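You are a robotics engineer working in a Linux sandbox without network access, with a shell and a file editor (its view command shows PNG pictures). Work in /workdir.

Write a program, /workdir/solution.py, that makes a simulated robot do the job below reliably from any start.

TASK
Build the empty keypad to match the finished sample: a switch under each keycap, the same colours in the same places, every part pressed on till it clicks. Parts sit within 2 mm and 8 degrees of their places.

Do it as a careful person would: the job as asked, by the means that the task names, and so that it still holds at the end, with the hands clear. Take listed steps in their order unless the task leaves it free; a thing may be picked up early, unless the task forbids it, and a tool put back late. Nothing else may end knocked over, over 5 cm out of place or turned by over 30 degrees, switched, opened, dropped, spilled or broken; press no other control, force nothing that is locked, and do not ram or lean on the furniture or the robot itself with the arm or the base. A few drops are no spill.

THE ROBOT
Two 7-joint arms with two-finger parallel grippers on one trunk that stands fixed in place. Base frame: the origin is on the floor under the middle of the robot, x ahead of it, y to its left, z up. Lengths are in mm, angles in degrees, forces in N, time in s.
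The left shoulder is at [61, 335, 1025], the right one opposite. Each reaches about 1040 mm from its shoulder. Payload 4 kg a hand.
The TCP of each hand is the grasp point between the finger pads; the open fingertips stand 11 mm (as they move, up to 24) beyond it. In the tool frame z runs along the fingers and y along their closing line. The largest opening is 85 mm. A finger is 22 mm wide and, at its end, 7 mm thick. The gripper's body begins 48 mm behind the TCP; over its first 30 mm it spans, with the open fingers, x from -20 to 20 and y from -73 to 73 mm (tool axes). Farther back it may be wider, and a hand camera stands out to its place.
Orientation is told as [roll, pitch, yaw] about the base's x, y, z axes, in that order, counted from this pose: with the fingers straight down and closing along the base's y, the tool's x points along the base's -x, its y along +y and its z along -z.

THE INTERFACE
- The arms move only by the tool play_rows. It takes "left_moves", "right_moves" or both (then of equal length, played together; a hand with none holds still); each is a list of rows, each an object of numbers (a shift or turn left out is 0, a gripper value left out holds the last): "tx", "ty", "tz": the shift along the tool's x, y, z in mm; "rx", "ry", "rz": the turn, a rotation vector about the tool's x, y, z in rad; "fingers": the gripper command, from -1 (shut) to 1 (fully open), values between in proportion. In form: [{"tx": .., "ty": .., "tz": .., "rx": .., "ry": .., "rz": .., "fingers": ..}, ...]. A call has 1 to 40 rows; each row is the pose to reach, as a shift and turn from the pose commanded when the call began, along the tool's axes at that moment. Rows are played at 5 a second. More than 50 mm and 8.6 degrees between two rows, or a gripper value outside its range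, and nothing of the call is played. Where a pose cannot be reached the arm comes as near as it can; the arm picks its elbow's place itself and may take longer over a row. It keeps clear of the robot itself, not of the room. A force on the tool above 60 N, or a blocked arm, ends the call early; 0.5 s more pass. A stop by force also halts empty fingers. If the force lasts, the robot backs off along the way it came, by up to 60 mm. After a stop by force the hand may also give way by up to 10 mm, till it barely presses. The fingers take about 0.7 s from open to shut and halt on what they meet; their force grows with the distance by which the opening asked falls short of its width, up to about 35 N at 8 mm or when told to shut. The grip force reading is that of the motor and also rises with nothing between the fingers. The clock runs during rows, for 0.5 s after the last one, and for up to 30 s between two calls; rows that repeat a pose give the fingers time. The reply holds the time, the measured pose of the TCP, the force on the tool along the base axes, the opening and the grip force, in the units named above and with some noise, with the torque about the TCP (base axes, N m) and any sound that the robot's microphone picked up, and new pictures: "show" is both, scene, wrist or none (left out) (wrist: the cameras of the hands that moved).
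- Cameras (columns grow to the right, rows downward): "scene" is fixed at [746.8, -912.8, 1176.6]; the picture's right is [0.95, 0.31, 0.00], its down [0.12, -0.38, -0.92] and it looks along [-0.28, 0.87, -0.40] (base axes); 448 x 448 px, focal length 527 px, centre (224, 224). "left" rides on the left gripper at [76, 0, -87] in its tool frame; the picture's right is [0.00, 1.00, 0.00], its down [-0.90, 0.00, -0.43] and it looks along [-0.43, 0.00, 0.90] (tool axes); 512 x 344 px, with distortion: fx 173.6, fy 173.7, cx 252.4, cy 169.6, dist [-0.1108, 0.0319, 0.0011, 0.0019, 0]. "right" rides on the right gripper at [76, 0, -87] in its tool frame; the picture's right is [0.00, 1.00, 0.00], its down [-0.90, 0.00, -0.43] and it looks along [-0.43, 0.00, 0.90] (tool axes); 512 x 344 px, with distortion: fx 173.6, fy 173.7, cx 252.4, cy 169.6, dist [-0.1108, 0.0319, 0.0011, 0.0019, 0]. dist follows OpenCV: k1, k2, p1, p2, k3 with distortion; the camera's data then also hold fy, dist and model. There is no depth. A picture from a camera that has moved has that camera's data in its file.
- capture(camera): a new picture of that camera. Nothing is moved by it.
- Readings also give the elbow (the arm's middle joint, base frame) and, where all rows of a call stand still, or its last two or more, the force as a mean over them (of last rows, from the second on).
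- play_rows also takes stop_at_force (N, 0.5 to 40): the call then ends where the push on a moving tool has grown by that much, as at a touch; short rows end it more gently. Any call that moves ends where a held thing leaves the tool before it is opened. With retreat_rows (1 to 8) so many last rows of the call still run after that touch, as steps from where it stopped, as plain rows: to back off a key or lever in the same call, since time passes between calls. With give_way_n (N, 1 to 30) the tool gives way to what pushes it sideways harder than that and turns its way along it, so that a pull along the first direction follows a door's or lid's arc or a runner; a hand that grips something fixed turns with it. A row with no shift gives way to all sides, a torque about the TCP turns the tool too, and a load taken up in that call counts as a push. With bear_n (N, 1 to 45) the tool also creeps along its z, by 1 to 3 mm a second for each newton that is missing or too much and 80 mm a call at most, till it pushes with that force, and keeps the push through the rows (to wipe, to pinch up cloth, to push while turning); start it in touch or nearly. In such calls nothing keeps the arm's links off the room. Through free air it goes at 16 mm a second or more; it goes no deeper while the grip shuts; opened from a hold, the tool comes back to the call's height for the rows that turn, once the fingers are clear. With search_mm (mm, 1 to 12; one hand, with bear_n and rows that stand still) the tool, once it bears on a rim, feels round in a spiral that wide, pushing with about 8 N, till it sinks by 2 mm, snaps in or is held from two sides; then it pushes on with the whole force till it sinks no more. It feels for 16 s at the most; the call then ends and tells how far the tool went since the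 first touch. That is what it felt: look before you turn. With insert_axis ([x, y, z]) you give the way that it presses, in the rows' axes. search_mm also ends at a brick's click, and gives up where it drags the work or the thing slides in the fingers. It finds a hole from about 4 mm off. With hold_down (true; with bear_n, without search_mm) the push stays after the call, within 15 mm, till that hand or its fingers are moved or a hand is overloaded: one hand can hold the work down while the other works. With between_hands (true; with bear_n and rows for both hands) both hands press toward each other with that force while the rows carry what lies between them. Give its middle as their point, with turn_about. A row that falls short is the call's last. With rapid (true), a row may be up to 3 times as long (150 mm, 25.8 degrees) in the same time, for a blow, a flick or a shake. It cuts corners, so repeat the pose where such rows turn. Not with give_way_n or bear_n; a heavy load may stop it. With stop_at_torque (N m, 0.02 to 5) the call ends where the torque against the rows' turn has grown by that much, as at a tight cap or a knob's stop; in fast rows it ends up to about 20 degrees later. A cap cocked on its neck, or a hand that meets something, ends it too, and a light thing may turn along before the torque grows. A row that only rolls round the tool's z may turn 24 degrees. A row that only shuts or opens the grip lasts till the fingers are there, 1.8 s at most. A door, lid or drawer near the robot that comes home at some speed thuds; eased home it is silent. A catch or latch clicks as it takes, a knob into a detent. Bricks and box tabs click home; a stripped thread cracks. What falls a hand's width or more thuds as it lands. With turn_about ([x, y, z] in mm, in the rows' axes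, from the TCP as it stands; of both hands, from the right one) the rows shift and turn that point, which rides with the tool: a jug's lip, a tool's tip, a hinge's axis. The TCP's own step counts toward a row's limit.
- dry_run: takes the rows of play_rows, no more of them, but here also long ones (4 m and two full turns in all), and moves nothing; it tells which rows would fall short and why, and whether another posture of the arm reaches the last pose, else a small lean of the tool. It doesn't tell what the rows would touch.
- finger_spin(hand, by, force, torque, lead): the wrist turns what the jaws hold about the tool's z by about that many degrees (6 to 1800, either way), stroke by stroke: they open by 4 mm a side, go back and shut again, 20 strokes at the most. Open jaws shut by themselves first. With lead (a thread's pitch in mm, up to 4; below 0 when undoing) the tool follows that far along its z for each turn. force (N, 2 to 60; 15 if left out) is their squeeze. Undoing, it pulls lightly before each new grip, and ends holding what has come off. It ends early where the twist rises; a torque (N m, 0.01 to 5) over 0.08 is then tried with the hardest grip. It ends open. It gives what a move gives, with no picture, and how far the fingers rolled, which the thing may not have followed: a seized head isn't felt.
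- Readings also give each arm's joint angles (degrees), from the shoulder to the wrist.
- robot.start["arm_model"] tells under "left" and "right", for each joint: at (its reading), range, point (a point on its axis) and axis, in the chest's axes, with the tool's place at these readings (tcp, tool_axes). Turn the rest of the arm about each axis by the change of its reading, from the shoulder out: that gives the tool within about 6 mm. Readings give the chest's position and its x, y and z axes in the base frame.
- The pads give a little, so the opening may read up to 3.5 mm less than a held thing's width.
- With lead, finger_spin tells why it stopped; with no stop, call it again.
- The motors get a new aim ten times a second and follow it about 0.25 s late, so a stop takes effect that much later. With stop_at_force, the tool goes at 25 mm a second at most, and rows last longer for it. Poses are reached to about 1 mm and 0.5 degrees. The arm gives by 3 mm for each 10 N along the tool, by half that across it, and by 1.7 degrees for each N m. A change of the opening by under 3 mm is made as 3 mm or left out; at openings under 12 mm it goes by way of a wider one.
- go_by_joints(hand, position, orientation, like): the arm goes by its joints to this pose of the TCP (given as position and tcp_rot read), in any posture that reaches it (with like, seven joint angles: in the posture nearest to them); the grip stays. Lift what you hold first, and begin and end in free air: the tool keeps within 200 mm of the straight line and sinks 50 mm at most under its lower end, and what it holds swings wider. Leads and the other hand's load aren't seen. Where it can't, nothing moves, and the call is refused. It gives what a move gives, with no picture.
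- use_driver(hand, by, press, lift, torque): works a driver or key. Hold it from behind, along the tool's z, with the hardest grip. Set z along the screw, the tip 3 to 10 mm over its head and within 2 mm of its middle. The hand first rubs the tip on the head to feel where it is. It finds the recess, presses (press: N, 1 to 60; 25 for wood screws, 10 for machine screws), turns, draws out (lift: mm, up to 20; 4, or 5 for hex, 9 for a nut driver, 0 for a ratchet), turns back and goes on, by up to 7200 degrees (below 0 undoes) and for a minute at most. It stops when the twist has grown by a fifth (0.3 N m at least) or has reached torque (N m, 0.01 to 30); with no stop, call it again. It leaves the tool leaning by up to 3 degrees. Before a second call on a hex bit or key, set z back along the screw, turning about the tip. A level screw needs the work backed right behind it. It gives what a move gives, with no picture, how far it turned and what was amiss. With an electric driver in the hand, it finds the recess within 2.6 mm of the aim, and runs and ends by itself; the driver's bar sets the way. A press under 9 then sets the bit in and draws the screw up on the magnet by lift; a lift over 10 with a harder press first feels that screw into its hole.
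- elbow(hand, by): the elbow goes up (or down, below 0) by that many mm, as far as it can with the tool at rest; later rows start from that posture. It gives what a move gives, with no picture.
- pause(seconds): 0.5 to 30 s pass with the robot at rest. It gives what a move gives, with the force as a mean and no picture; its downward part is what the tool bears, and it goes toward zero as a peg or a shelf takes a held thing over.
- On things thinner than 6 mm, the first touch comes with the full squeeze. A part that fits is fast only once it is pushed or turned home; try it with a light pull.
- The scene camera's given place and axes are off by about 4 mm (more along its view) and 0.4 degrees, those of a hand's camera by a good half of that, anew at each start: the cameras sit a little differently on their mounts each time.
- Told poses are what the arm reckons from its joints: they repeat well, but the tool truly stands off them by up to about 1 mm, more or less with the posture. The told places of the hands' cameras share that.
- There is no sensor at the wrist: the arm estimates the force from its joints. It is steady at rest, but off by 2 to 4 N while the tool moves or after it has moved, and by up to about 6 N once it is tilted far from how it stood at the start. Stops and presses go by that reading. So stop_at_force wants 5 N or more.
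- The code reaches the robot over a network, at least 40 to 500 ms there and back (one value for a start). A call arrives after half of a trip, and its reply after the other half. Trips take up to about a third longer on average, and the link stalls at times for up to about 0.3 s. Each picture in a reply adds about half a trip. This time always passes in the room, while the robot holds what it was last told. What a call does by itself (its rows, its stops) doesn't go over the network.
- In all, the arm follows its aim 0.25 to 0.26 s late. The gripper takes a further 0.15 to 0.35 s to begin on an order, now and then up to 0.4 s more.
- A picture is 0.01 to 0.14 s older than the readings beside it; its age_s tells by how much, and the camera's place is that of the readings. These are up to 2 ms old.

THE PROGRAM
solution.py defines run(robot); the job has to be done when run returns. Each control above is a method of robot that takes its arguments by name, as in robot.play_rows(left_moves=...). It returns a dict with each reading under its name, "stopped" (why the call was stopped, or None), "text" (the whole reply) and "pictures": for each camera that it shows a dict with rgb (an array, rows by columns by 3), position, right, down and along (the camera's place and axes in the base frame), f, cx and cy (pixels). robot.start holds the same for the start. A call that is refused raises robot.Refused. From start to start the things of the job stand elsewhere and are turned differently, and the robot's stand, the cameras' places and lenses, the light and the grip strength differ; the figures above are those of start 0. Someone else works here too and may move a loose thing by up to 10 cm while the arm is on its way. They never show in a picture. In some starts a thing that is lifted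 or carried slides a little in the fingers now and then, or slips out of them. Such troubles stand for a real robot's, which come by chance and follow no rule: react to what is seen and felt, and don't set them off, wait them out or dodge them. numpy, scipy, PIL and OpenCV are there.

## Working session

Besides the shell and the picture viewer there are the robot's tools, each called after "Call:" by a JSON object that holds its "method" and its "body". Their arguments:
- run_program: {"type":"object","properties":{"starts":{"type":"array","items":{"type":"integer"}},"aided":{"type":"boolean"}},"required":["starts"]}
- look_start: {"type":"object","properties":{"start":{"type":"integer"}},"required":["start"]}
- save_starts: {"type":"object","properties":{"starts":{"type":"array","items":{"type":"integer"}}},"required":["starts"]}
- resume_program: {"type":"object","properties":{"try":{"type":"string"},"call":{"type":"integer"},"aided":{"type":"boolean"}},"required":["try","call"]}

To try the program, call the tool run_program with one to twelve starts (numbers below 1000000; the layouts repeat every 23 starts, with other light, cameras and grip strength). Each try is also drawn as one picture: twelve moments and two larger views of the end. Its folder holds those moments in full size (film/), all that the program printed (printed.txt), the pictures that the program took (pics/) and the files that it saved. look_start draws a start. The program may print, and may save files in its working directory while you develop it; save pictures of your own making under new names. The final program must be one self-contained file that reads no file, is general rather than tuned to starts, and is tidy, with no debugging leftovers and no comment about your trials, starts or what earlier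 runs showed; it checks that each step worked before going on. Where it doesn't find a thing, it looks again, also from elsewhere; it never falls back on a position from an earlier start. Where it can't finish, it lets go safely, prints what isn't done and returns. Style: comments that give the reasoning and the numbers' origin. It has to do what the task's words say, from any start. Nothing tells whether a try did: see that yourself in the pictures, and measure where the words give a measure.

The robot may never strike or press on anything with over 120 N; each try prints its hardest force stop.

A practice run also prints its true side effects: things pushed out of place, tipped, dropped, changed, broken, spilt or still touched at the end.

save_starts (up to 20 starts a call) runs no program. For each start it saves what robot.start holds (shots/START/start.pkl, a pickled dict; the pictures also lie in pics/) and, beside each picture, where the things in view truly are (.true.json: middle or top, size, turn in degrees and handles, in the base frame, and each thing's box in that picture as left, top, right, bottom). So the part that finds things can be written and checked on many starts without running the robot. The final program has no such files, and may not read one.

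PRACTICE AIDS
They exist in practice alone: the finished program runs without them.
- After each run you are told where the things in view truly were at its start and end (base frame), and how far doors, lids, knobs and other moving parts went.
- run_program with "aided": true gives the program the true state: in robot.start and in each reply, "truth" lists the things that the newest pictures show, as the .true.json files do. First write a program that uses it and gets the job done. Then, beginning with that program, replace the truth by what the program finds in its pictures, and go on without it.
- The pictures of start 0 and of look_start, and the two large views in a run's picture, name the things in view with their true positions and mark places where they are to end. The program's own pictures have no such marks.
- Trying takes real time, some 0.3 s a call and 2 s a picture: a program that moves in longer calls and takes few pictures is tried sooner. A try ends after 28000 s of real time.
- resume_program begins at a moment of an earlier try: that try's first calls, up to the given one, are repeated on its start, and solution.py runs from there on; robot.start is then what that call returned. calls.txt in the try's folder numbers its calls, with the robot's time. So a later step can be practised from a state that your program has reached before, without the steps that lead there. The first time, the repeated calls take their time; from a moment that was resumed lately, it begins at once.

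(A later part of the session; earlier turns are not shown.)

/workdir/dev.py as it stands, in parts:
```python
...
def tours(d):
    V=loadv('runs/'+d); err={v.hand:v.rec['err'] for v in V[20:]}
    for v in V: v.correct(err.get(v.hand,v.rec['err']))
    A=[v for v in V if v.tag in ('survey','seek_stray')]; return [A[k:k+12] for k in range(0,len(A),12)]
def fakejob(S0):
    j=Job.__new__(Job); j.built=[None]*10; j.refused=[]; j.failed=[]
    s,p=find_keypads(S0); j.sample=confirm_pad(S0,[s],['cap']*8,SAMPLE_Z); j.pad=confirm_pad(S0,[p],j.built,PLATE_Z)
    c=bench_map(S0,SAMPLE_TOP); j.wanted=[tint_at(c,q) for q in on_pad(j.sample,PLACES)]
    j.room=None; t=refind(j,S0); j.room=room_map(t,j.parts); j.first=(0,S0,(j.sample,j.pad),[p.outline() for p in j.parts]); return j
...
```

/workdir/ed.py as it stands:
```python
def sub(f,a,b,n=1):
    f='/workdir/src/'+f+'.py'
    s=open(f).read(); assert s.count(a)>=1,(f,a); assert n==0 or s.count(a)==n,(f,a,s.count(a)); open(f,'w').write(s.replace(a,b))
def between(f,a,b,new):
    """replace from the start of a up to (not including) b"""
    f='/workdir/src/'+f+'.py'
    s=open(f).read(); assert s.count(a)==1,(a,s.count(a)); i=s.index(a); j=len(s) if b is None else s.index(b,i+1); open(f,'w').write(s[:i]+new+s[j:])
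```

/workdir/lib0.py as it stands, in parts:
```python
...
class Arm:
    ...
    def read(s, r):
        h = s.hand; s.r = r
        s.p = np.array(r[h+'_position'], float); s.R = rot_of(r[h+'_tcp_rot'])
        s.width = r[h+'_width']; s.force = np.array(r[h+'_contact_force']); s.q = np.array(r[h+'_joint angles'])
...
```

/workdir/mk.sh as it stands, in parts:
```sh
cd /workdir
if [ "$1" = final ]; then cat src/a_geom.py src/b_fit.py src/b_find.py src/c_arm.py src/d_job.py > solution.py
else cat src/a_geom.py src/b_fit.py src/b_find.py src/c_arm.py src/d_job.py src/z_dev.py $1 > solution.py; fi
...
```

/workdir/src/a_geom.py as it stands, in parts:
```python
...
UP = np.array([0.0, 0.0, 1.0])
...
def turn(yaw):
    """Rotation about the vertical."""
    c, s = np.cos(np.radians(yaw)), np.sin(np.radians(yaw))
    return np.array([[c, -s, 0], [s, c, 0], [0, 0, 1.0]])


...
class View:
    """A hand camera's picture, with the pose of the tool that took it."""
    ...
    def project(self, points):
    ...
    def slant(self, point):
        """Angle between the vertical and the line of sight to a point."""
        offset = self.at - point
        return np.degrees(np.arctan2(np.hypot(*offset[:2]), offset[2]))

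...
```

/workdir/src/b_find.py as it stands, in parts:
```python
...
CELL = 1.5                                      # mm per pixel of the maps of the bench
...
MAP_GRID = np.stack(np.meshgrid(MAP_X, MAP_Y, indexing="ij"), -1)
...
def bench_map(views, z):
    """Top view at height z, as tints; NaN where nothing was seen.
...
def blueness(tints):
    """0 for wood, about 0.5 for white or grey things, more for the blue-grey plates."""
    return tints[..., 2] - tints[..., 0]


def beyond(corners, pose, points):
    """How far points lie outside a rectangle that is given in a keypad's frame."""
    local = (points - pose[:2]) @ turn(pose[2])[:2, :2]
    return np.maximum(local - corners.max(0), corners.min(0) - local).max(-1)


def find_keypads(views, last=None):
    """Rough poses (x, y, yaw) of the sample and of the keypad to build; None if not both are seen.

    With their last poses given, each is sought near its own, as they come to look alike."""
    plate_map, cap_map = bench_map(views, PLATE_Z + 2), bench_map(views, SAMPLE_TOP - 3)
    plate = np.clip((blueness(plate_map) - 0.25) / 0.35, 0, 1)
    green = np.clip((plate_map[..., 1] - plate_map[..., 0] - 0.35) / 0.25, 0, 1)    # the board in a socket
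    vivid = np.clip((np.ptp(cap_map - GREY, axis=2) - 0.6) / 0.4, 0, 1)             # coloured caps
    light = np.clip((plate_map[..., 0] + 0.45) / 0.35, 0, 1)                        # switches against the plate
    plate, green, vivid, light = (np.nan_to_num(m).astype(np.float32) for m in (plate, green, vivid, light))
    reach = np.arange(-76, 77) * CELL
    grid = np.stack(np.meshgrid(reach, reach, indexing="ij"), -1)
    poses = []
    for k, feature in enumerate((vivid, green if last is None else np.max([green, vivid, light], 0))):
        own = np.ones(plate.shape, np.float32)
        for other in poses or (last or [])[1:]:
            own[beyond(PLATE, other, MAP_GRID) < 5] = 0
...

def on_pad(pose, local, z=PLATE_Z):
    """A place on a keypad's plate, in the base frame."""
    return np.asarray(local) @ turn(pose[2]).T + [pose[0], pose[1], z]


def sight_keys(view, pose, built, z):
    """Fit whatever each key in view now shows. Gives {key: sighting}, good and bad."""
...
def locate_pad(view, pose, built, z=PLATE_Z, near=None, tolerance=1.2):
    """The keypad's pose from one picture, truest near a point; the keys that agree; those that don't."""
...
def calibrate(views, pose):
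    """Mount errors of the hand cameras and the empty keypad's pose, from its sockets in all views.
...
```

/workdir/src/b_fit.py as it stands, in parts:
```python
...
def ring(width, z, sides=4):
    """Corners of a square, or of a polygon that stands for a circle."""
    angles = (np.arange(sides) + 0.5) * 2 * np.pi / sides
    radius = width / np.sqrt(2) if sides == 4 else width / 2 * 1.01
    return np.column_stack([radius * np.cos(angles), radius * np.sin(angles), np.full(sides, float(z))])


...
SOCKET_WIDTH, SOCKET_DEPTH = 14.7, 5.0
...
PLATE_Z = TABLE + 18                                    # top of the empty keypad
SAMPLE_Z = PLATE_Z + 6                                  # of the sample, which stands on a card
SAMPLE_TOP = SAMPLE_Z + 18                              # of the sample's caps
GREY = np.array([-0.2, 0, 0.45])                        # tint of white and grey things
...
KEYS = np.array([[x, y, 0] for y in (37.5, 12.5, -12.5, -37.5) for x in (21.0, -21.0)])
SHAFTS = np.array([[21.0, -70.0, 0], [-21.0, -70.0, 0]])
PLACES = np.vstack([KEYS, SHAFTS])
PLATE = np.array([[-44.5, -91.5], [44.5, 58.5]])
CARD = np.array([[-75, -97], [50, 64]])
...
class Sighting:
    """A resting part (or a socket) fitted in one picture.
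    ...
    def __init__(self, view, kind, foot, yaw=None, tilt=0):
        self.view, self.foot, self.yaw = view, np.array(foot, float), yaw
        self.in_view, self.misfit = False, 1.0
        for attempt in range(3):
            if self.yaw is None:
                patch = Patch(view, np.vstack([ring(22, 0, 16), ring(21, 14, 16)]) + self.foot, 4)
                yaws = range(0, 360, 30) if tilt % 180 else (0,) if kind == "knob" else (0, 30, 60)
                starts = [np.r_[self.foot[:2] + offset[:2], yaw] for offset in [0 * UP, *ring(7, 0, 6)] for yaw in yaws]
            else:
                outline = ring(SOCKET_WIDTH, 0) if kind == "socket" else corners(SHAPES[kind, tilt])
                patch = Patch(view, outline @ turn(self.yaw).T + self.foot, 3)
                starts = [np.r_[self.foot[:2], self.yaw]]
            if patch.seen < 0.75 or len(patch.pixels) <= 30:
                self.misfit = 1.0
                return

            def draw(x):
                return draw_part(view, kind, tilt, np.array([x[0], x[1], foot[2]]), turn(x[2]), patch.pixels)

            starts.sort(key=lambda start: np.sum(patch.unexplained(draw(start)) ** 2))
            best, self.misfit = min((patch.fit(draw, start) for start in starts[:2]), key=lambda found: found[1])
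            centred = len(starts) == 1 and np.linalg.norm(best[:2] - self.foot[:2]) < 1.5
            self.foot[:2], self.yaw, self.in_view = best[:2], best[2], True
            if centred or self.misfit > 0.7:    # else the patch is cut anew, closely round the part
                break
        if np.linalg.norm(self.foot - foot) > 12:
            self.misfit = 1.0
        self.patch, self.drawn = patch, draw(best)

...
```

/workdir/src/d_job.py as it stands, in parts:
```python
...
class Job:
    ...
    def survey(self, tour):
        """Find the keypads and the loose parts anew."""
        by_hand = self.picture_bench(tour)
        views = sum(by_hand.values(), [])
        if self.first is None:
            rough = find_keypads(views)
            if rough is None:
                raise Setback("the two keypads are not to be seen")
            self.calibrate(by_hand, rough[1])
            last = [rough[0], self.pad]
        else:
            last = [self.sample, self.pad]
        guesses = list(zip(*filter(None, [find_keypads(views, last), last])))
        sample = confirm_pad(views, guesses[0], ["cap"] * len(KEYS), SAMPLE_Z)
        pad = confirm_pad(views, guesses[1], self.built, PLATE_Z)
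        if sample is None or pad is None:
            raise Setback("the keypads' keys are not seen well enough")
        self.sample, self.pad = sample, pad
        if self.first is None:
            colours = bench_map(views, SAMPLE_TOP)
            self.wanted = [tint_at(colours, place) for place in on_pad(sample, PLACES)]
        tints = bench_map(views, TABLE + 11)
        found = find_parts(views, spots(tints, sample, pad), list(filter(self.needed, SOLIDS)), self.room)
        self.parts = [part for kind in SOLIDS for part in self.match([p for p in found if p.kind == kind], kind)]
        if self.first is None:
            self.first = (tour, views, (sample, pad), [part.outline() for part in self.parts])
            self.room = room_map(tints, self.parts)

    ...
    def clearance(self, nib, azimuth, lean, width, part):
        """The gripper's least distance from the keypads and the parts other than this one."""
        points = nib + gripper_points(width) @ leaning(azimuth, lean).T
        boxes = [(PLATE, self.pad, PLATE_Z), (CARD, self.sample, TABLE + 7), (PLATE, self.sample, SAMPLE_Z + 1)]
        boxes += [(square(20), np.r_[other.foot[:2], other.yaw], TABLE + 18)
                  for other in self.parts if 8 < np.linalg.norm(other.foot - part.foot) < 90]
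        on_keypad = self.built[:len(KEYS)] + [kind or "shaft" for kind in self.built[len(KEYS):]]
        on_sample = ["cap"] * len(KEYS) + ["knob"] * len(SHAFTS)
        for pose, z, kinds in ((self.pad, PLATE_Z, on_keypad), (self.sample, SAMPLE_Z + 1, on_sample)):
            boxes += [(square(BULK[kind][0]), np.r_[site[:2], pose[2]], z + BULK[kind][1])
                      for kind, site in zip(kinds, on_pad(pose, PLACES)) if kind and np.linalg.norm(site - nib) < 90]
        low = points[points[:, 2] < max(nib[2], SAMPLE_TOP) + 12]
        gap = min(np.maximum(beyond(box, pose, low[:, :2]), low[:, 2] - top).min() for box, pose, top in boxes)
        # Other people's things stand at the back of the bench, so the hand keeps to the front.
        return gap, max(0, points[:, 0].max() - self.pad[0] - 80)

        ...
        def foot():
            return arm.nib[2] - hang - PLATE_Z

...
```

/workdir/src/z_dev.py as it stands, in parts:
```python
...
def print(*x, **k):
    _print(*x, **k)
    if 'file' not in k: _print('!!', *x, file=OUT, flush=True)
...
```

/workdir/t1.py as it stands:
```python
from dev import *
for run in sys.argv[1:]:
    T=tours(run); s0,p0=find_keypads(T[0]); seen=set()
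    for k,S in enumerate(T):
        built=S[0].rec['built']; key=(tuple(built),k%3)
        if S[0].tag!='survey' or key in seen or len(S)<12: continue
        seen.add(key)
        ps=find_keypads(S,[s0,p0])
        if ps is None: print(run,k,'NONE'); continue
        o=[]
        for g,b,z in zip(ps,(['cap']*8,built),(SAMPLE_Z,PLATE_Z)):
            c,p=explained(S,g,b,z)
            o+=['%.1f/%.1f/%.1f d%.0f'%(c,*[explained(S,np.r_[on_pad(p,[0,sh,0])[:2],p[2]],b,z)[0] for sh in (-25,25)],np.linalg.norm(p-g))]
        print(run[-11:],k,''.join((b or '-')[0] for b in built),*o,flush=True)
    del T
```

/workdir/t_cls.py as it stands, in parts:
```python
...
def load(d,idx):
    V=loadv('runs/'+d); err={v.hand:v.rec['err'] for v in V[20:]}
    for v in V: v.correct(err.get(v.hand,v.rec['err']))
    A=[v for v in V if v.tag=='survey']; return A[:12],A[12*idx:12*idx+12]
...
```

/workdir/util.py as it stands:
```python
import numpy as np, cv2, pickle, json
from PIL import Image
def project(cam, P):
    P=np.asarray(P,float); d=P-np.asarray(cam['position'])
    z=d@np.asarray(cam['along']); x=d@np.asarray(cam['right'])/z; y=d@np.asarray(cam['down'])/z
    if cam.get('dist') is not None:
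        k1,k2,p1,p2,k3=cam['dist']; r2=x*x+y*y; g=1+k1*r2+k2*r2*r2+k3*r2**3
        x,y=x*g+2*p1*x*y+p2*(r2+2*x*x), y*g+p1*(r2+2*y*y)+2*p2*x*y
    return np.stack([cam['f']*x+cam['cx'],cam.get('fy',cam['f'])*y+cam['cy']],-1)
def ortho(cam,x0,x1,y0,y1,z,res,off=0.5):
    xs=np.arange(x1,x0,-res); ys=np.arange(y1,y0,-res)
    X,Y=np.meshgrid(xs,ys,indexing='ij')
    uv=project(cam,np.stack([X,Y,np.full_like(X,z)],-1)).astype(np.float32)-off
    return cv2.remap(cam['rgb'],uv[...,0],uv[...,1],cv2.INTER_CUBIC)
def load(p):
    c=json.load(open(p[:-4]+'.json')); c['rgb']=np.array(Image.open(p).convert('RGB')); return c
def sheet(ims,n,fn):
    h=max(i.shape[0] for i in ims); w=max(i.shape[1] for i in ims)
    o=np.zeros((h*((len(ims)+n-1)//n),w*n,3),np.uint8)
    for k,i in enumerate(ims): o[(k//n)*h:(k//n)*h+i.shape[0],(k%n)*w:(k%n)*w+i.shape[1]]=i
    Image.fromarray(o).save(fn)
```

```bash
cd /workdir && cat > t2.py <<'E'
import dev
from dev import *
for run in ('020_start33','017_start1','017_start11'):
    S=tours(run)[0]; s,p=find_keypads(S); print(run,p)
    for v in sorted(S,key=lambda v:v.slant(on_pad(p,[0,0,0])))[:7]:
        r=locate_pad(v,p,[None]*10,PLATE_Z,tolerance=2.5); sk=sight_keys(v,r[0],[None]*10,PLATE_Z)
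        print('  ',v.hand,v.at.round(0),'slant %.0f'%v.slant(on_pad(p,[0,0,0])),r[0].round(1),sorted(r[1]),' '.join('%d:%.2f'%(k,s.misfit) for k,s in sk.items()))
E
export OMP_NUM_THREADS=1; timeout 300 python3 t2.py | tr -s ' '; head -c 600 runs/017_start11/exp.txt
```

```text
020_start33 [699. 56.5 0. ]
 left [720. 61. 962.] slant 6 [699.9 56.9 -0.1] [0, 1, 2, 3, 4, 5, 6, 7] 0:0.05 1:0.11 2:0.08 3:0.08 4:0.08 5:0.06 6:0.09 7:0.06
 right [720. -62. 968.] slant 31 [700. 56.2 0.3] [0, 1, 2, 3, 4, 5, 6, 7] 0:0.02 1:0.02 2:0.02 3:0.02 4:0.02 5:0.03 6:0.03 7:0.04
 left [563. 59. 964.] slant 35 [699.9 56.6 -0. ] [1, 3, 5, 7] 1:0.09 3:0.07 5:0.08 7:0.19
 right [564. -60. 967.] slant 42 [699.8 56.8 0.1] [1, 3, 5, 7] 1:0.03 3:0.03 5:0.04 7:0.05
 left [720. 230. 963.] slant 42 [699.9 56.7 -0.1] [0, 1, 2, 3, 4, 5, 6, 7] 0:0.08 1:0.06 2:0.07 3:0.06 4:0.09 5:0.07 6:0.09 7:0.08
 left [565. 230. 962.] slant 48 [699.2 56.6 -0.3] [1, 3] 1:0.19 3:0.13
 right [ 721. -230. 968.] slant 55 [699. 56.5 0. ] [] 
017_start1 [699. -44. 0.]
 right [717. -59. 964.] slant 7 [700.2 -43.7 0. ] [0, 1, 2, 3, 4, 5, 6, 7] 0:0.03 1:0.04 2:0.04 3:0.05 4:0.04 5:0.05 6:0.04 7:0.05
 left [720. 58. 964.] slant 28 [700.3 -43.9 -0. ] [0, 1, 2, 3, 4, 5, 6, 7] 0:0.06 1:0.05 2:0.06 3:0.06 4:0.08 5:0.05 6:0.06 7:0.05
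 right [563. -59. 963.] slant 35 [700. -43.7 -0.4] [1, 3, 5, 7] 1:0.05 3:0.04 5:0.06 7:0.17
 left [564. 59. 963.] slant 41 [700.1 -43.9 -0.1] [1, 3, 5, 7] 1:0.18 3:0.22 5:0.16 7:0.14
 right [ 718. -229. 964.] slant 43 [700.2 -43.7 -0. ] [2, 3, 4, 5, 6, 7] 2:0.02 3:0.03 4:0.02 5:0.03 6:0.02 7:0.02
 right [ 563. -229. 964.] slant 50 [700. -43.8 -0.1] [5, 7] 5:0.03 7:0.04
 left [718. 228. 964.] slant 54 [699. -44. 0.] [] 
017_start11 [750. -42.5 0. ]
 right [717. -60. 963.] slant 11 [749.8 -43.4 -0.1] [0, 1, 2, 3, 4, 5, 6, 7] 0:0.03 1:0.03 2:0.04 3:0.04 4:0.04 5:0.04 6:0.05 7:0.05
 left [721. 62. 959.] slant 30 [749.6 -43.1 -0.1] [0, 1, 2, 3, 4, 5, 6, 7] 0:0.05 1:0.06 2:0.07 3:0.05 4:0.07 5:0.05 6:0.07 7:0.06
 right [562. -59. 962.] slant 44 [750. -42.5 0. ] [] 
 right [ 717. -230. 963.] slant 44 [749.6 -43.3 0.2] [2, 3, 4, 5, 6, 7] 2:0.02 3:0.02 4:0.02 5:0.02 6:0.02 7:0.02
 left [566. 63. 961.] slant 48 [750. -42.5 0. ] [] 
 right [ 562. -230. 963.] slant 54 [750. -42.5 0. ] [] 
 left [720. 232. 960.] slant 55 [750. -42.5 0. ] [] 
survey 0 pad [749.77 -43.4   -0.06] sample [ 774.65 -247.43   -5.61] err [array([-1.54, -2.09,  3.99,  0.45, -0.09,  0.27]), array([-0.28,  3.12,  1.92,  0.52, -0.13,  0.19])] call 42
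   switch (778,313 0.07) (627,-28 0.08) (796,104 0.08) (708,226 0.09) (592,122 0.09) (746,109 0.10) (673,29 0.10) (693,149 0.11)
   cap (657,-312 0.06) (633,19 0.06) (644,-257 0.07) (598,-403 0.07) (664,-213 0.07) (773,-380 0.07) (586,-308 0.07) (635,-148 0.09)
   knob (591,43 0.16) (675,73 0.19)
  time wall 448 cpu 89 sim 99 [('look', 18, 33), ('move', 20, 75), ('sim', 0, 0)]
pick switch [627.27 -28.18] 66 t0 ri
```

```bash
cd /workdir && cat > e1.py <<'E'
from ed import *
F='b_find'
sub(F,"light = np.clip((plate_map[..., 0] + 0.45) / 0.35, 0, 1)                        # switches against the plate","light = np.clip((plate_map[..., 0] + 0.45) / 0.35, 0, 1) * plate                # switches against the plate")
E
python3 e1.py; cat > t2.py <<'E'
from dev import *
for run in sys.argv[1:]:
    T=tours(run); s0,p0=find_keypads(T[0]); seen=set(); o=[]
    for k,S in enumerate(T):
        built=S[0].rec['built']; key=(tuple(built),k%3)
        if S[0].tag!='survey' or key in seen or len(S)<12: continue
        seen.add(key)
        ps=find_keypads(S,[s0,p0])
        o.append('NONE' if ps is None else '%.0f/%.0f'%(np.linalg.norm(ps[0]-s0),np.linalg.norm(ps[1]-p0)))
    print(run,*o,flush=True)
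    del T
E
export OMP_NUM_THREADS=1; (timeout 400 python3 t2.py 020_start28 020_start33 020_start24 020_start25 > o1.txt 2>&1 &  timeout 400 python3 t2.py $(ls runs | grep 017) > o2.txt 2>&1; wait); cat o1.txt o2.txt
```

```text
020_start28 0/0 2/0 3/2 2/4 2/4 2/15 2/3
020_start33 0/0 3/2 24/2 3/3 3/6 24/5 3/20 0/5 3/16 23/4 2/2 3/3 2/2 4/3
020_start24 0/0 2/0 0/4 0/2 0/3 2/3 2/5 0/4 0/2 2/2 0/2 2/2
020_start25 0/0 2/3 2/10 0/24 2/7 2/9 0/12 2/8 2/8 2/41 2/39 0/8 4/4 2/4
017_start1 0/0 0/6
017_start10 0/0 2/3 3/0
017_start11 0/15 2/2
017_start5 0/0
017_start6 0/0 4/2 2/6 0/34 4/30 2/4 0/5 4/5
017_start7 0/0 2/4
017_start8 0/0 2/2
017_start9 0/0
```

```bash
cd /workdir && cat > e1.py <<'E'
from ed import *
F='b_find'
between(F,'def find_keypads','def on_pad','''def find_keypads(views, built, last=None):
    """Rough poses (x, y, yaw) of the sample and of the keypad to build; None if not both are seen.

    With their last poses given, each is sought near its own, as they come to look alike."""
    plate_map, cap_map = bench_map(views, PLATE_Z + 2), bench_map(views, SAMPLE_TOP - 3)

    def ramp(values, low, high):
        return np.nan_to_num(np.clip((values - low) / (high - low), 0, 1)).astype(np.float32)

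    plate = ramp(blueness(plate_map), 0.25, 0.6)
    looks = {None: ramp(plate_map[..., 1] - plate_map[..., 0], 0.35, 0.6),      # the green board in a socket
             "switch": ramp(plate_map[..., 0], -0.45, -0.1),                    # lighter than the plate
             "cap": ramp(np.ptp(cap_map - GREY, axis=2), 0.6, 1)}               # coloured
    reach = np.arange(-76, 77) * CELL
    grid = np.stack(np.meshgrid(reach, reach, indexing="ij"), -1)
    poses = []
    for k, kinds in enumerate((FINISHED[:len(KEYS)], built[:len(KEYS)])):
        own = np.ones(plate.shape, np.float32)
        for other in poses or (last or [])[1:]:
            own[beyond(PLATE, other, MAP_GRID) < 5] = 0
        barred = np.linalg.norm(MAP_GRID - last[k][:2], axis=2) > 130 if last else own == 0
        best = (0.3, None)                      # a keypad scores 0.5 or more, other things under 0.3
        for yaw in np.arange(-180, 180, 3) if last is None else last[k][2] + np.arange(-45, 46, 3):
            outside = beyond(PLATE, np.array([0, 0, yaw]), grid)
            x, y = np.moveaxis(grid @ turn(yaw)[:2, :2], 2, 0)
            to_keys = np.array([np.maximum(np.abs(x - key[0]), np.abs(y - key[1])) for key in KEYS])
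            between, border = (to_keys.min(0) > 11) & (outside < -2), (outside > 4) & (outside < 12)
            # The keys tell which keypad it is; the plate's outline tells where its knobs' end is.
            score = cv2.filter2D(plate * own, -1, np.float32(between / between.sum() - border / border.sum())) / 2
            for kind in set(kinds):
                keys = to_keys[[other == kind for other in kinds]].min(0) < 6
                contrast = np.float32(keys / keys.sum() - between / between.sum())
                score += cv2.filter2D(looks[kind] * own, -1, contrast) * kinds.count(kind) / len(KEYS)
            score[barred] = 0
            at = np.unravel_index(score.argmax(), score.shape)
            if score[at] > best[0]:
                best = (score[at], np.array([*MAP_GRID[at], yaw], float))
        if best[1] is None:
            return None
        poses.append(best[1])
    return poses


''')
sub('a_geom' if 'PLATE = np.array' in open('src/a_geom.py').read() else 'b_fit','PLATE = np.array','FINISHED = ["cap"] * len(KEYS) + ["knob"] * len(SHAFTS)\nPLATE = np.array')
F='d_job'
sub(F,'find_keypads(views)','find_keypads(views, self.built)')
sub(F,'find_keypads(views, last)','find_keypads(views, self.built, last)')
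sub(F,'guesses[0], ["cap"] * len(KEYS), SAMPLE_Z','guesses[0], FINISHED, SAMPLE_Z')
sub(F,'''        on_sample = ["cap"] * len(KEYS) + ["knob"] * len(SHAFTS)
''','')
sub(F,'SAMPLE_Z + 1, on_sample)','SAMPLE_Z + 1, FINISHED)')
E
python3 e1.py; sed -i 's/find_keypads(S0)/find_keypads(S0,j.built)/' dev.py; sed -i 's/find_keypads(T\[0\])/find_keypads(T[0],[None]*10)/; s/find_keypads(S,\[/find_keypads(S,built,[/' t2.py t1.py
export OMP_NUM_THREADS=1; (timeout 400 python3 t2.py 020_start28 020_start33 020_start24 020_start25 > o1.txt 2>&1 &  timeout 400 python3 t2.py $(ls runs | grep 017) > o2.txt 2>&1; wait); cat o1.txt o2.txt
```

```text
020_start28 0/0 2/2 3/2 2/2 2/2 2/0 2/2
020_start33 0/0 3/2 24/2 3/0 3/2 24/3 3/2 0/2 3/2 23/2 2/4 3/2 2/0 4/2
020_start24 0/0 2/2 0/0 0/0 0/2 2/0 2/2 0/0 0/2 2/2 0/2 2/2
020_start25 0/0 2/3 2/4 0/2 2/3 2/5 0/4 2/3 2/3 2/5 2/5 0/5 4/5 2/4
017_start1 0/0 0/3
017_start10 0/0 2/0 3/2
017_start11 0/0 2/2
017_start5 0/0
017_start6 0/0 4/2 2/3 0/6 4/4 2/5 0/5 4/5
017_start7 0/0 2/3
017_start8 0/0 2/2
017_start9 0/0
```

```bash
cd /workdir && grep -n -B5 -A1 "out of reach" runs/020_start25/exp.txt | cut -c1-200; grep -c "out of reach" runs/01[5-9]*/exp.txt | grep -v ":0"; ls runs/020_start25; grep -h REPOSE runs/0*/exp.txt | wc -l
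```

```text
2-   switch (741,149 0.10) (780,76 0.13) (596,178 0.13) (614,46 0.14) (630,-57 0.15) (785,260 0.16) (588,-68 0.19) (738,199 0.23)
3-   cap (783,-272 0.07) (589,-301 0.08) (659,-118 0.10) (681,1 0.11) (595,-255 0.12) (592,-130 0.12) (566,-460 0.19) (779,16 0.20)
4-   knob (623,127 0.24) (641,169 0.29)
5-  time wall 161 cpu 27 sim 128 [('look', 18, 30), ('move', 20, 53), ('sim', 0, 0)]
6-pick switch [740.98 149.14] 29 t0 right cost 2 az 29 lean 45 open 27 call 42 pic 18
7:!! Setback: the right hand didn't get to [741. 149. 812.]: out of reach
8-survey 1 pad [749.44 -94.85  -0.03] sample [ 775.26 -376.23  -12.45] err [array([ 6.17, -3.04, -7.22, -1.01, -1.48, -0.38]), array([-1.56, -0.39, -0.31, -0.65, -0.13, -0.02])] call 73
--
162-     bear 8 [ 0.1 -0.1 -0.3] F[-2.  1.  8.]
163-     bear 8 [ 0.  -0.2 -0.3] F[-1. -1.  7.]
164-     bear 11 [ 0.1 -0.2 -0.3] F[-2.  1. 10.]
165-     bear 14 [ 0.2 -0.3 -0.3] F[-2.  1. 13.]
166-     bear 0 [-0.4 -0.3 -0.3] F[ 1. -1.  2.]
167:!! Setback: the left hand didn't get to [ 726. -107.  812.]: out of reach
168-    touch [-66.5  38.3 -17.8] F[ 1. -0.  0.]
runs/015_start0/exp.txt:7
runs/015_start3/exp.txt:5
runs/016_start0/exp.txt:6
runs/018_start23/exp.txt:2
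calls.txt
exp.txt
film
film.png
log.pkl
pics
printed.txt
solution.py
2
```

```bash
cd /workdir && sed -n 140,172p runs/020_start25/exp.txt | cut -c1-160; sed -n 41,50p runs/020_start25/calls.txt | cut -c1-260; grep -h "out of reach" runs/018_start23/exp.txt runs/016_start0/exp.txt | cut -c1-120
```

```text
  time wall 1172 cpu 195 sim 986 [('look', 94, 142), ('move', 291, 643), ('sim', 0, 0)]
pick switch [660. -68.] -60 t0 left cost 1 az -60 lean 45 open 27 call 399 pic 94
   picked [660.89 -68.63] misfit 0.12 w 15.2 hang 6.5
   held [-1.62 -0.91  0.01] 0.17
   place 5 pad [746.18 -95.6    0.87] (3, 1, '0.06')
    touch [ 1.2 -0.4 -0.3] F[-1. -0.  1.]
     bear 5 [ 0.6  0.3 -0.2] F[-1. -1.  3.]
     bear 8 [ 0.9 -0.  -0.1] F[-0. -0.  7.]
     bear 8 [ 1.  -0.1 -0.2] F[-1.  0.  7.]
     bear 11 [ 1.  -0.1 -0.2] F[-2.  2. 12.]
     bear 14 [ 1.  -0.1 -0.2] F[-1.  1. 12.]
     bear 0 [ 0.3  0.6 -0.2] F[ 1. -1.  3.]
     bear 0 [-0.3  0.8 -0.2] F[1. 0. 2.]
    touch [-66.8  39.6 -18.1] F[1. 1. 0.]
   put down [660. -68. 750.] yaw -60 tilt 0
  time wall 1243 cpu 196 sim 1045 [('look', 97, 147), ('move', 317, 707), ('sim', 0, 0)]
pick switch [660. -68.] -60 t0 left cost 1 az -60 lean 45 open 27 call 428 pic 97
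   picked [659.24 -67.64] misfit 0.12 w 15.6 hang 6.7
   held [-1.64 -1.6   0.01] 0.18
   place 5 pad [745.96 -95.39   1.34] (4, 0, '0.14')
    touch [-0.1 -0.  -0.3] F[-0. -1. -2.]
     bear 5 [-0.1 -0.1 -0.2] F[0. 0. 3.]
     bear 8 [ 0.1 -0.1 -0.3] F[-2.  1.  8.]
     bear 8 [ 0.  -0.2 -0.3] F[-1. -1.  7.]
     bear 11 [ 0.1 -0.2 -0.3] F[-2.  1. 10.]
     bear 14 [ 0.2 -0.3 -0.3] F[-2.  1. 13.]
     bear 0 [-0.4 -0.3 -0.3] F[ 1. -1.  2.]
!! Setback: the left hand didn't get to [ 726. -107.  812.]: out of reach
    touch [-66.5  38.3 -17.8] F[ 1. -0.  0.]
   put down [660. -68. 750.] yaw -90 tilt 0
survey 4 pad [745.8  -94.74   1.05] sample [ 775.42 -376.27  -12.47] err [array([ 6.17, -3.04, -7.22, -1.01, -1.48, -0.38]), array([-1.56, -0.39, -0.31, -0.65, 
   switch (661,-67 0.14) (785,259 0.23)
   cap (783,-271 0.05) (589,-301 0.06) (659,-118 0.08) (591,-131 0.08) (595,-255 0.09) (681,2 0.15) (566,-460 0.15) (778,17 0.24)
41 68.1 s play_rows
42 77.9 s dry_run
43 81.4 s play_rows
44 82.6 s play_rows
45 83.1 s dry_run
46 85.8 s play_rows
47 87.2 s play_rows
48 87.7 s dry_run
49 92.5 s play_rows
50 93.7 s play_rows
!! Setback: the parts or places left are out of reach
!! Setback: the parts or places left are out of reach
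(600, 100) -90 -30 [  13   85  -70    4 -128 -118  141] [469.9, 245.1, 1069.0] FAIL left hand out of reach, approached a
(600, 100) -90 45 [ -25   90 -103   95  -90  -75  176] [434.9, 521.9, 1035.0] FAIL left hand out of reach, approached as
(550, 250) -60 45 [ -42   97 -114  108  -88  -90  175] [361.2, 620.1, 979.1] FAIL left hand out of reach, approached as 
(550, 250) -90 15 [ -33   96 -117  102  -87 -103  175] [405.0, 568.9, 984.2] FAIL left hand out of reach, approached as 
(550, 250) -90 -30 [ -32   96 -117  101  -88 -103  176] [407.0, 566.1, 988.0] FAIL left hand out of reach, approached as
(550, 250) -120 -30 [ -32   96 -117  101  -88 -103  176] [407.0, 566.1, 988.0] FAIL left hand out of reach, approached a
```

```bash
cd /workdir && for d in runs/01[6-9]* runs/02*; do f=$d/exp.txt; [ -f $f ] && python3 - $f <<'E'
import sys,re
t=open(sys.argv[1]).read()
m=re.search(r'survey \d+ pad \[([^\]]*)\].*err \[(.*)\] call',t)
if m:
    pl=t.split('   place ')[1:]
    miss=[p.split()[0] for p in pl if 'put down' in p.split('time wall')[0] and 'bear' in p.split('time wall')[0]]
    print(sys.argv[1][5:-8],' '.join(m[1].split()[:2]),re.sub(r'array\(|\)|\s+','',m[2]),'tries',len(pl),'miss',','.join(miss))
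E
done
```

```text
017_start1 700.19 -43.69 [0.91,1.27,0.44,0.07,0.07,0.03],[-0.95,2.11,1.13,-0.11,0.38,-0.4] tries 19 miss 3
017_start10 700.32 56.28 [1.49,-0.97,4.02,0.13,-0.3,-0.12],[-0.77,1.2,1.59,-0.13,0.07,-0.1] tries 19 miss 7
017_start11 749.77 -43.4 [-1.54,-2.09,3.99,0.45,-0.09,0.27],[-0.28,3.12,1.92,0.52,-0.13,0.19] tries 18 miss 
017_start5 701.64 56.75 [-2.99,-0.19,3.57,-0.24,0.21,0.18],[-1.97,-0.78,0.,0.08,0.09,0.05] tries 18 miss 
017_start6 750.45 56.3 [2.43,0.3,5.87,0.25,0.16,-0.03],[-3.13,-3.13,-1.02,-0.59,0.2,0.03] tries 18 miss 7
017_start7 750.34 6.19 [-2.75,-0.83,4.88,0.07,-0.18,0.07],[-1.05,-0.87,-2.8,-0.34,0.32,0.03] tries 18 miss 
017_start8 749.8 56.55 [-0.03,1.28,-1.26,0.06,-0.05,0.06],[-1.17,-0.98,-5.89,0.14,0.01,0.06] tries 18 miss 
017_start9 750.08 106.35 [1.19,3.69,4.84,0.64,0.22,0.24],[-0.47,-0.58,-3.44,-0.01,-0.18,-0.23] tries 18 miss 
018_start23 700.45 -44.5 [-1.68,-0.49,-1.14,0.15,0.1,-0.07],[3.14,-1.98,0.12,0.01,-0.09,-0.1] tries 17 miss 
018_start26 749.9 6.27 [-0.36,-0.71,-0.84,-0.15,0.17,0.16],[0.51,-2.19,0.7,-0.73,0.18,0.13] tries 17 miss 
019_start23 700.65 -44.54 [-1.54,-0.79,-1.37,0.1,0.06,-0.07],[3.01,-2.66,-0.18,-0.13,-0.03,-0.1] tries 0 miss 
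019_start26 749.82 6.35 [-0.22,-0.57,-0.88,-0.15,0.12,0.12],[0.33,-2.51,0.41,-0.85,0.26,0.08] tries 0 miss 
020_start24 699.97 -43.65 [-1.98,-1.77,1.56,0.31,-0.17,0.05],[-1.21,-3.29,-1.93,0.16,0.04,-0.21] tries 18 miss 
020_start25 749.73 -94.8 [6.17,-3.04,-7.22,-1.01,-1.48,-0.38],[-1.56,-0.39,-0.31,-0.65,-0.13,-0.02] tries 24 miss 4,5,5,5,5
020_start28 700.88 56.99 [-0.41,2.52,2.38,0.26,0.23,0.03],[0.69,1.3,0.2,-0.17,0.04,0.2] tries 12 miss 3,5,8
020_start33 699.89 56.87 [0.51,0.08,1.49,-0.07,0.24,0.1],[0.37,1.18,-3.41,-0.41,-0.19,-0.35] tries 18 miss 
```

```bash
cd /workdir && cat > t3.py <<'E'
from dev import *
L=pickle.load(open('runs/%s/log.pkl'%sys.argv[1],'rb'))
V=[]
for c in L[:18]:
    if c['tag'] not in('survey','calibrate'): break
    v=View(c['pic'],c['at'],c['axes'],c['width'],np.zeros(6)); v.hand=c['hand']; v.tag=c['tag']; V.append(v)
tr=[x for c in L[:18] for x in (c['truth'] or [])] if L[0]['truth'] else []
print({(x['name'],tuple(x['centre'])) for x in tr if 'keypad' in x['name'] or 'pad' in x['name']})
s,p=find_keypads(V[:12],[None]*10); print(p)
by={h:[v for v in V if v.hand==h] for h in('left','right')}
pose,err=calibrate(by,p); print(pose,err)
for v in V:
    q,a,o=locate_pad(v,pose,[None]*10)
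    if a: 
        r=v.project([s.foot for s in a.values()])-v.project(on_pad(pose,KEYS[list(a)]))
        print(v.hand,v.tag,v.at.round(0),len(a),len(o),(q-pose).round(1),'px',r.mean(0).round(2),r.std(0).round(2))
E
export OMP_NUM_THREADS=1; timeout 200 python3 t3.py 020_start25; timeout 200 python3 t3.py 017_start6
```

```text
set()
[751.5 -95.    0. ]
[749.77 -94.68  -0.01] {'left': array([ 6.17, -3.04, -7.22, -1.01, -1.48, -0.38]), 'right': array([-1.56, -0.39, -0.31, -0.65, -0.13, -0.02])}
left survey [725.  54. 970.] 3 5 [-0.2  1.1  0.3] px [-0.77  0.29] [0.5  0.39]
right survey [721. -58. 964.] 8 0 [-0.  -0.1  0. ] px [0.1  0.02] [0.12 0.09]
right survey [ 721. -229.  964.] 8 0 [-0.1  0.1 -0.1] px [-0.04  0.06] [0.07 0.1 ]
right calibrate [726. -66. 965.] 8 0 [-0.   0.1 -0.1] px [-0.06  0.05] [0.08 0.09]
right calibrate [674. -93. 965.] 8 0 [ 0.1  0.2 -0.2] px [-0.17 -0.02] [0.1  0.23]
right calibrate [ 750. -171.  965.] 8 0 [0.2 0.3 0.1] px [ 0.16 -0.21] [0.06 0.14]
left calibrate [667. -82. 969.] 7 1 [-0.4 -0.1 -0.2] px [-0.09  0.21] [0.43 0.36]
left calibrate [ 676. -102.  972.] 8 0 [-0.2 -0.3  0.1] px [0.18 0.19] [0.23 0.19]
left calibrate [746. -20. 973.] 8 0 [ 0.2 -0.5  0.5] px [-0.19 -0.29] [0.23 0.16]
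set()
[751.5  58.    0. ]
[750.3   56.48  -0.01] {'left': array([ 2.43,  0.3 ,  5.87,  0.25,  0.16, -0.03]), 'right': array([-3.13, -3.13, -1.02, -0.59,  0.2 ,  0.03])}
left survey [719.  57. 959.] 8 0 [ 0.2 -0.2 -0. ] px [ 0.17 -0.14] [0.14 0.1 ]
left survey [719. 228. 959.] 7 0 [ 0.1 -0.   0.1] px [ 0.02 -0.07] [0.06 0.1 ]
right survey [724. -58. 964.] 8 0 [0.  0.2 0.2] px [-0.09  0.03] [0.2  0.21]
right calibrate [689.  61. 968.] 8 0 [-0.2 -0.2 -0.1] px [0.28 0.04] [0.1 0.1]
right calibrate [677.  62. 967.] 8 0 [-0.4  0.4 -0.1] px [-0.32  0.32] [0.16 0.13]
right calibrate [748. -16. 967.] 8 0 [0.1 1.  0. ] px [ 0.09 -0.84] [0.09 0.13]
left calibrate [725.  28. 956.] 8 0 [-0.  -0.3  0. ] px [0.16 0.2 ] [0.17 0.11]
left calibrate [678.  56. 958.] 8 0 [-0.2  0.1 -0.2] px [-0.1   0.22] [0.11 0.17]
left calibrate [750. 132. 959.] 8 0 [ 0.5 -0.1 -0. ] px [-0.44 -0.12] [0.27 0.04]
```

```bash
cd /workdir && cat > t4.py <<'E'
from dev import *
L=pickle.load(open('runs/020_start25/log.pkl','rb'))[:18]
V=[]
for c in L:
    v=View(c['pic'],c['at'],c['axes'],c['width'],np.zeros(6)); v.hand=c['hand']; v.tag=c['tag']; V.append(v)
pose=np.array([749.77,-94.68,0]); ims=[]
for k in (3,15,16,17,9):
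    v=V[k]; q,a,o=locate_pad(v,pose,[None]*10,tolerance=3)
    print(k,v.hand,v.focal,v.centre,v.dist,(q-pose).round(1))
    print('   ',' '.join('%d:%.2f(%.1f,%.1f)'%(j,s.misfit,*(s.foot-on_pad(q,KEYS[j]))[:2]) for j,s in a.items()))
    c=v.project(on_pad(pose,[0,-15,0])).round().astype(int); im=np.pad(v.rgb,((90,90),(90,90),(0,0)))[c[1]:c[1]+180,c[0]:c[0]+180]
    ims.append(cv2.resize(im,None,fx=2.4,fy=2.4,interpolation=cv2.INTER_CUBIC))
cv2.imwrite('v/a2.png',np.vstack([np.hstack(ims[:2]),np.hstack([ims[2],ims[4]])]).clip(0,255)[...,::-1])
E
export OMP_NUM_THREADS=1; timeout 200 python3 t4.py
```

```text
3 left [173.6 173.7] [251.9 169.1] [-0.11  0.03  0.    0.    0.  ] [-1.2  1.4 -0.3]
    0:0.30(-0.6,-0.1) 1:0.06(0.0,2.5) 2:0.35(-0.4,-0.2) 3:0.30(0.5,-0.0) 4:0.38(-0.2,-0.3) 5:0.33(0.5,-0.2) 6:0.40(-0.1,-0.1) 7:0.35(0.4,-0.1)
15 left [173.6 173.7] [251.9 169.1] [-0.11  0.03  0.    0.    0.  ] [-2.4  1.  -0.5]
    0:0.11(-1.6,-0.9) 1:0.08(0.2,-1.2) 2:0.22(0.6,-0.3) 3:0.12(-0.2,-0.1) 4:0.25(0.6,0.0) 5:0.09(-0.2,0.7) 6:0.26(0.5,0.6) 7:0.13(-0.1,1.6)
16 left [173.6 173.7] [251.9 169.1] [-0.11  0.03  0.    0.    0.  ] [ 0.9  0.2 -0.5]
    0:0.07(-1.0,-1.0) 1:0.08(0.3,-1.3) 2:0.10(-1.2,-0.1) 3:0.10(0.3,-0.6) 4:0.14(-1.5,0.3) 5:0.06(0.4,0.3) 6:0.09(-0.9,1.3) 7:0.10(0.1,1.2)
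17 left [173.6 173.7] [251.9 169.1] [-0.11  0.03  0.    0.    0.  ] [ 0.8 -1.3 -0.2]
    0:0.07(-0.6,-0.9) 1:0.04(0.9,-0.9) 2:0.06(-0.7,0.0) 3:0.04(0.8,-0.1) 4:0.05(-0.7,0.7) 5:0.05(0.7,0.9) 6:0.06(-0.9,1.4) 7:0.05(0.7,1.3)
9 right [173.6 173.7] [251.9 169.1] [-0.11  0.03  0.    0.    0.  ] [ 1.8 -2.2 -0. ]
    0:0.14(0.3,-0.2) 1:0.16(-0.2,0.0) 2:0.13(0.2,0.2) 3:0.20(-0.1,0.1) 4:0.10(0.1,-0.1) 5:0.13(0.1,-0.0) 6:0.12(0.1,-0.2) 7:0.12(-0.1,-0.1)[ WARN:0@1.110] global loadsave.cpp:1063 imwrite_ Unsupported depth image for selected encoder is fallbacked to CV_8U.
```

View /workdir/v/a2.png

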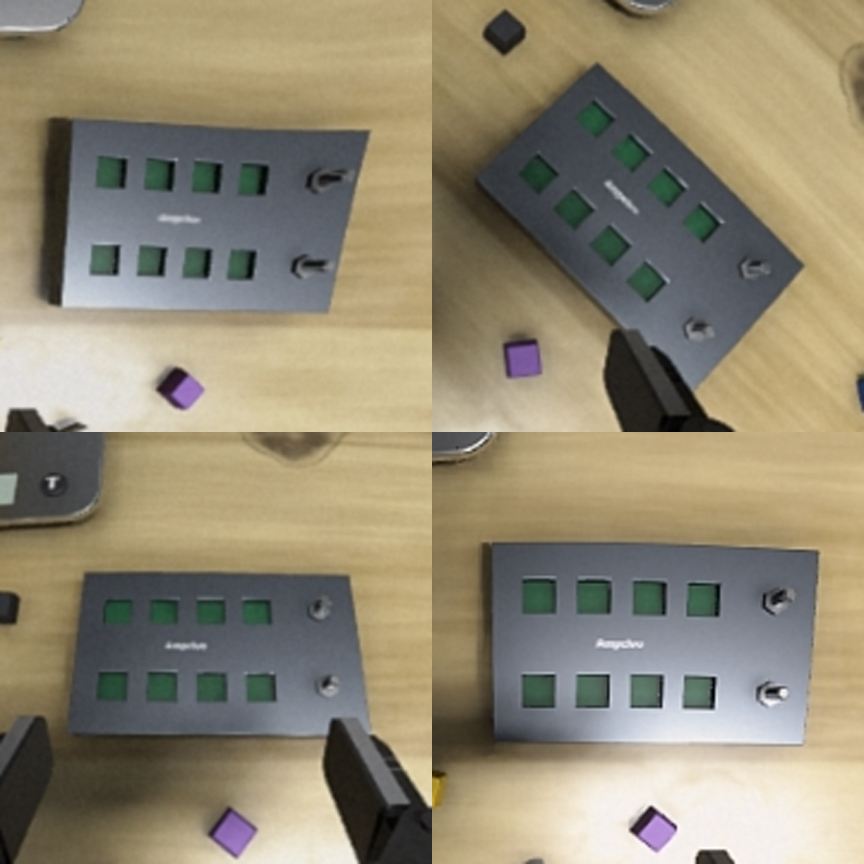

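```bash
cd /workdir && cat > t4.py <<'E'
from dev import *
L=pickle.load(open('runs/020_start25/log.pkl','rb'))[:18]
pose=np.array([749.77,-94.68,0])
for k,keys in ((3,(0,4,7)),(15,(2,6))):
    c=L[k]; v=View(c['pic'],c['at'],c['axes'],c['width'],np.zeros(6))
    for j in keys:
        p=on_pad(pose,KEYS[j]); o=[]
        for d in [0*UP,*ring(5,0,6)]:
            s=Sighting(v,'socket',p+d,0); o.append('%.2f(%.1f,%.1f)'%(s.misfit,*(s.foot-p)[:2]))
        print(k,j,*o)
E
export OMP_NUM_THREADS=1; timeout 200 python3 t4.py
```

```text
3 0 0.30(-1.5,0.9) 0.30(-1.6,0.9) 0.09(-2.6,3.7) 0.09(-2.6,3.7) 0.30(-1.5,0.8) 0.30(-1.6,0.9) 0.30(-1.5,0.9)
3 4 0.37(-1.6,1.1) 0.38(-1.5,1.0) 0.09(-2.7,5.2) 0.37(-1.6,1.1) 0.37(-1.6,1.1) 0.37(-1.6,1.1) 0.38(-1.5,1.0)
3 7 0.35(-1.0,1.4) 0.35(-1.0,1.4) 0.35(-1.0,1.5) 0.35(-1.0,1.4) 0.35(-1.0,1.4) 0.35(-1.0,1.4) 0.35(-1.0,1.4)
15 2 0.22(-1.6,0.5) 0.22(-1.6,0.5) 0.22(-1.6,0.5) 0.21(-1.7,0.5) 0.22(-1.6,0.5) 0.22(-1.6,0.5) 0.22(-1.6,0.5)
15 6 0.27(-2.1,1.4) 0.27(-2.1,1.4) 0.27(-2.1,1.4) 0.27(-2.2,1.4) 0.27(-2.1,1.4) 0.28(-2.0,1.3) 0.27(-2.1,1.4)
```

```bash
cd /workdir && cat > t4.py <<'E'
from dev import *
L=pickle.load(open('runs/020_start25/log.pkl','rb'))[:18]
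pose=np.array([749.77,-94.68,0]); ims=[]
for k,j,ds in ((3,4,[(-1.6,1.1),(-2.7,5.2)]),(3,1,[(-1.2,3.9),(-1.2,1)]),(15,6,[(-2.1,1.4),(-4,2.5)])):
    c=L[k]; v=View(c['pic'],c['at'],c['axes'],c['width'],np.zeros(6)); p=on_pad(pose,KEYS[j]); row=[]
    for d in ds:
        s=Sighting(v,'socket',p+[*d,0],0); c0=v.project(p).round().astype(int)-14
        im=cv2.resize(np.uint8((v.rgb[c0[1]:c0[1]+28,c0[0]:c0[0]+28]*2).clip(0,255)),None,fx=10,fy=10,interpolation=cv2.INTER_NEAREST)
        for z,col in ((0,(255,0,0)),(-5,(255,255,0))):
            cv2.polylines(im,[np.int32((v.project(ring(SOCKET_WIDTH,z)+s.foot)-c0+0.5)*10)],True,col,1)
        cv2.putText(im,'%.2f'%s.misfit,(5,20),0,0.7,(255,255,255),2); row.append(im)
    ims.append(np.vstack(row))
cv2.imwrite('v/a2.png',np.hstack(ims)[...,::-1])
E
export OMP_NUM_THREADS=1; timeout 200 python3 t4.py
```

```text
(no output)
```

View /workdir/v/a2.png

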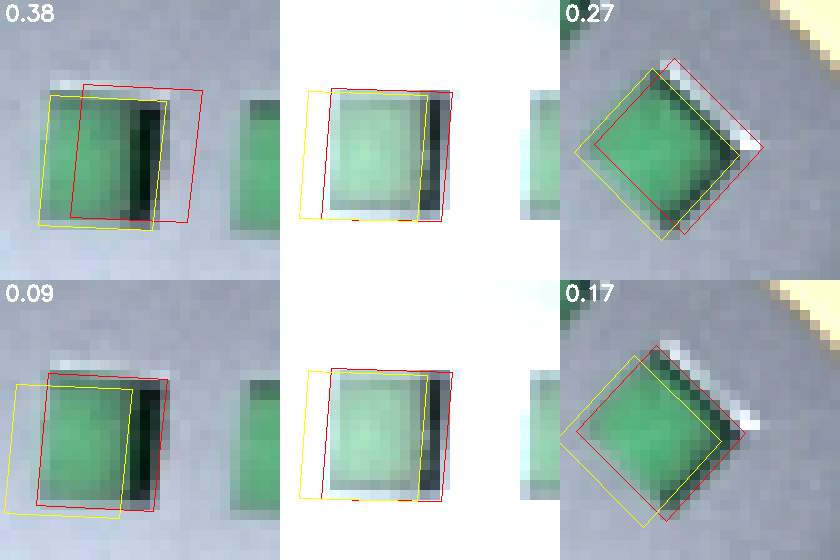

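```bash
cd /workdir && cat > e1.py <<'E'
from ed import *
F='b_fit'
sub(F,'''            if self.yaw is None:
                patch''','''            searching = self.yaw is None
            if searching:
                patch''')
sub(F,'''                starts = [np.r_[self.foot[:2], self.yaw]]
''','''                starts = [np.r_[self.foot[:2], self.yaw]]
                if kind == "socket":            # begun too far out, its wall settles on the plate behind it
                    sight = view.at - self.foot
                    starts.append(starts[0] + np.r_[sight[:2] * SOCKET_DEPTH / sight[2], 0])
''')
sub(F,'centred = len(starts) == 1 and','centred = not searching and')
E
python3 e1.py; export OMP_NUM_THREADS=1; for r in 020_start25 017_start6 017_start9; do timeout 200 python3 t3.py $r | tail -n +3; done
```

```text
[749.79 -94.84  -0.1 ] {'left': array([ 1.96, -1.28, -7.79, -0.53, -0.36, -0.2 ]), 'right': array([-1.55, -0.72, -0.42, -0.74, -0.11,  0.  ])}
left survey [723.  58. 971.] 8 0 [ 0.2 -0.1  0.1] px [ 0.08 -0.13] [0.15 0.15]
right survey [721. -58. 964.] 8 0 [-0.  -0.1  0.1] px [0.08 0.03] [0.13 0.09]
right survey [ 721. -229.  964.] 8 0 [-0.   0.1 -0.1] px [-0.03  0.03] [0.09 0.08]
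right calibrate [726. -66. 966.] 8 0 [-0.1  0.2 -0. ] px [-0.05  0.14] [0.08 0.09]
right calibrate [674. -93. 965.] 8 0 [ 0.1  0.3 -0.1] px [-0.22  0.01] [0.1  0.22]
right calibrate [ 750. -171.  966.] 8 0 [0.2 0.5 0.1] px [ 0.22 -0.32] [0.06 0.16]
left calibrate [663. -80. 969.] 8 0 [-0.3 -0.2 -0.2] px [-0.08  0.33] [0.14 0.13]
left calibrate [674. -98. 971.] 8 0 [-0.1 -0.2 -0.1] px [0.14 0.12] [0.14 0.15]
left calibrate [750. -18. 973.] 8 0 [ 0.1 -0.3  0.1] px [-0.1  -0.26] [0.06 0.07]
[750.3  56.5  -0. ] {'left': array([ 2.42,  0.25,  5.85,  0.23,  0.16, -0.03]), 'right': array([-2.46, -2.5 , -0.79, -0.43,  0.02,  0.06])}
left survey [719.  57. 959.] 8 0 [ 0.2 -0.2 -0. ] px [ 0.17 -0.14] [0.14 0.1 ]
left survey [719. 228. 959.] 7 0 [ 0.1 -0.   0.1] px [ 0.02 -0.07] [0.06 0.1 ]
right survey [723. -58. 964.] 8 0 [0.  0.2 0.2] px [-0.14 -0.02] [0.12 0.15]
right calibrate [688.  61. 968.] 8 0 [-0.3 -0.3 -0.1] px [0.34 0.06] [0.1  0.08]
right calibrate [676.  61. 966.] 8 0 [-0.4  0.4 -0.2] px [-0.3   0.36] [0.13 0.14]
right calibrate [749. -17. 966.] 8 0 [0.1 1.  0. ] px [ 0.1 -0.8] [0.08 0.12]
left calibrate [725.  28. 956.] 8 0 [-0.  -0.3  0. ] px [0.16 0.21] [0.17 0.11]
left calibrate [678.  56. 959.] 8 0 [-0.3  0.1 -0.2] px [-0.1   0.23] [0.1  0.17]
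left calibrate [750. 132. 959.] 8 0 [ 0.5 -0.2 -0. ] px [-0.46 -0.13] [0.27 0.05]
[750.1  106.34   0.11] {'left': array([1.19, 3.68, 4.84, 0.64, 0.22, 0.24]), 'right': array([-0.49, -0.6 , -3.45, -0.01, -0.17, -0.23])}
left survey [716.  59. 961.] 8 0 [-0. -0. -0.] px [ 0.01 -0.02] [0.11 0.11]
left survey [717. 229. 960.] 8 0 [ 0.   0.1 -0.1] px [-0.05 -0.05] [0.13 0.14]
right survey [721. -60. 968.] 8 0 [-0.   0.1  0.2] px [-0.06  0.04] [0.06 0.1 ]
right calibrate [649.  83. 967.] 8 0 [-0.1 -0.3 -0.1] px [ 0.21 -0.11] [0.08 0.08]
right calibrate [676. 109. 969.] 8 0 [ 0.1 -0.1  0. ] px [ 0.03 -0.04] [0.11 0.12]
right calibrate [752.  31. 967.] 8 0 [-0.2 -0.3  0.2] px [-0.12  0.2 ] [0.03 0.18]
left calibrate [723.  77. 956.] 8 0 [ 0.4  0.2 -0.1] px [ 0.1  -0.37] [0.08 0.11]
left calibrate [676. 108. 959.] 8 0 [-0.4  0.1 -0.2] px [-0.05  0.33] [0.07 0.15]
left calibrate [752. 187. 959.] 8 0 [ 0.   0.1 -0. ] px [-0.03  0.1 ] [0.14 0.05]
```

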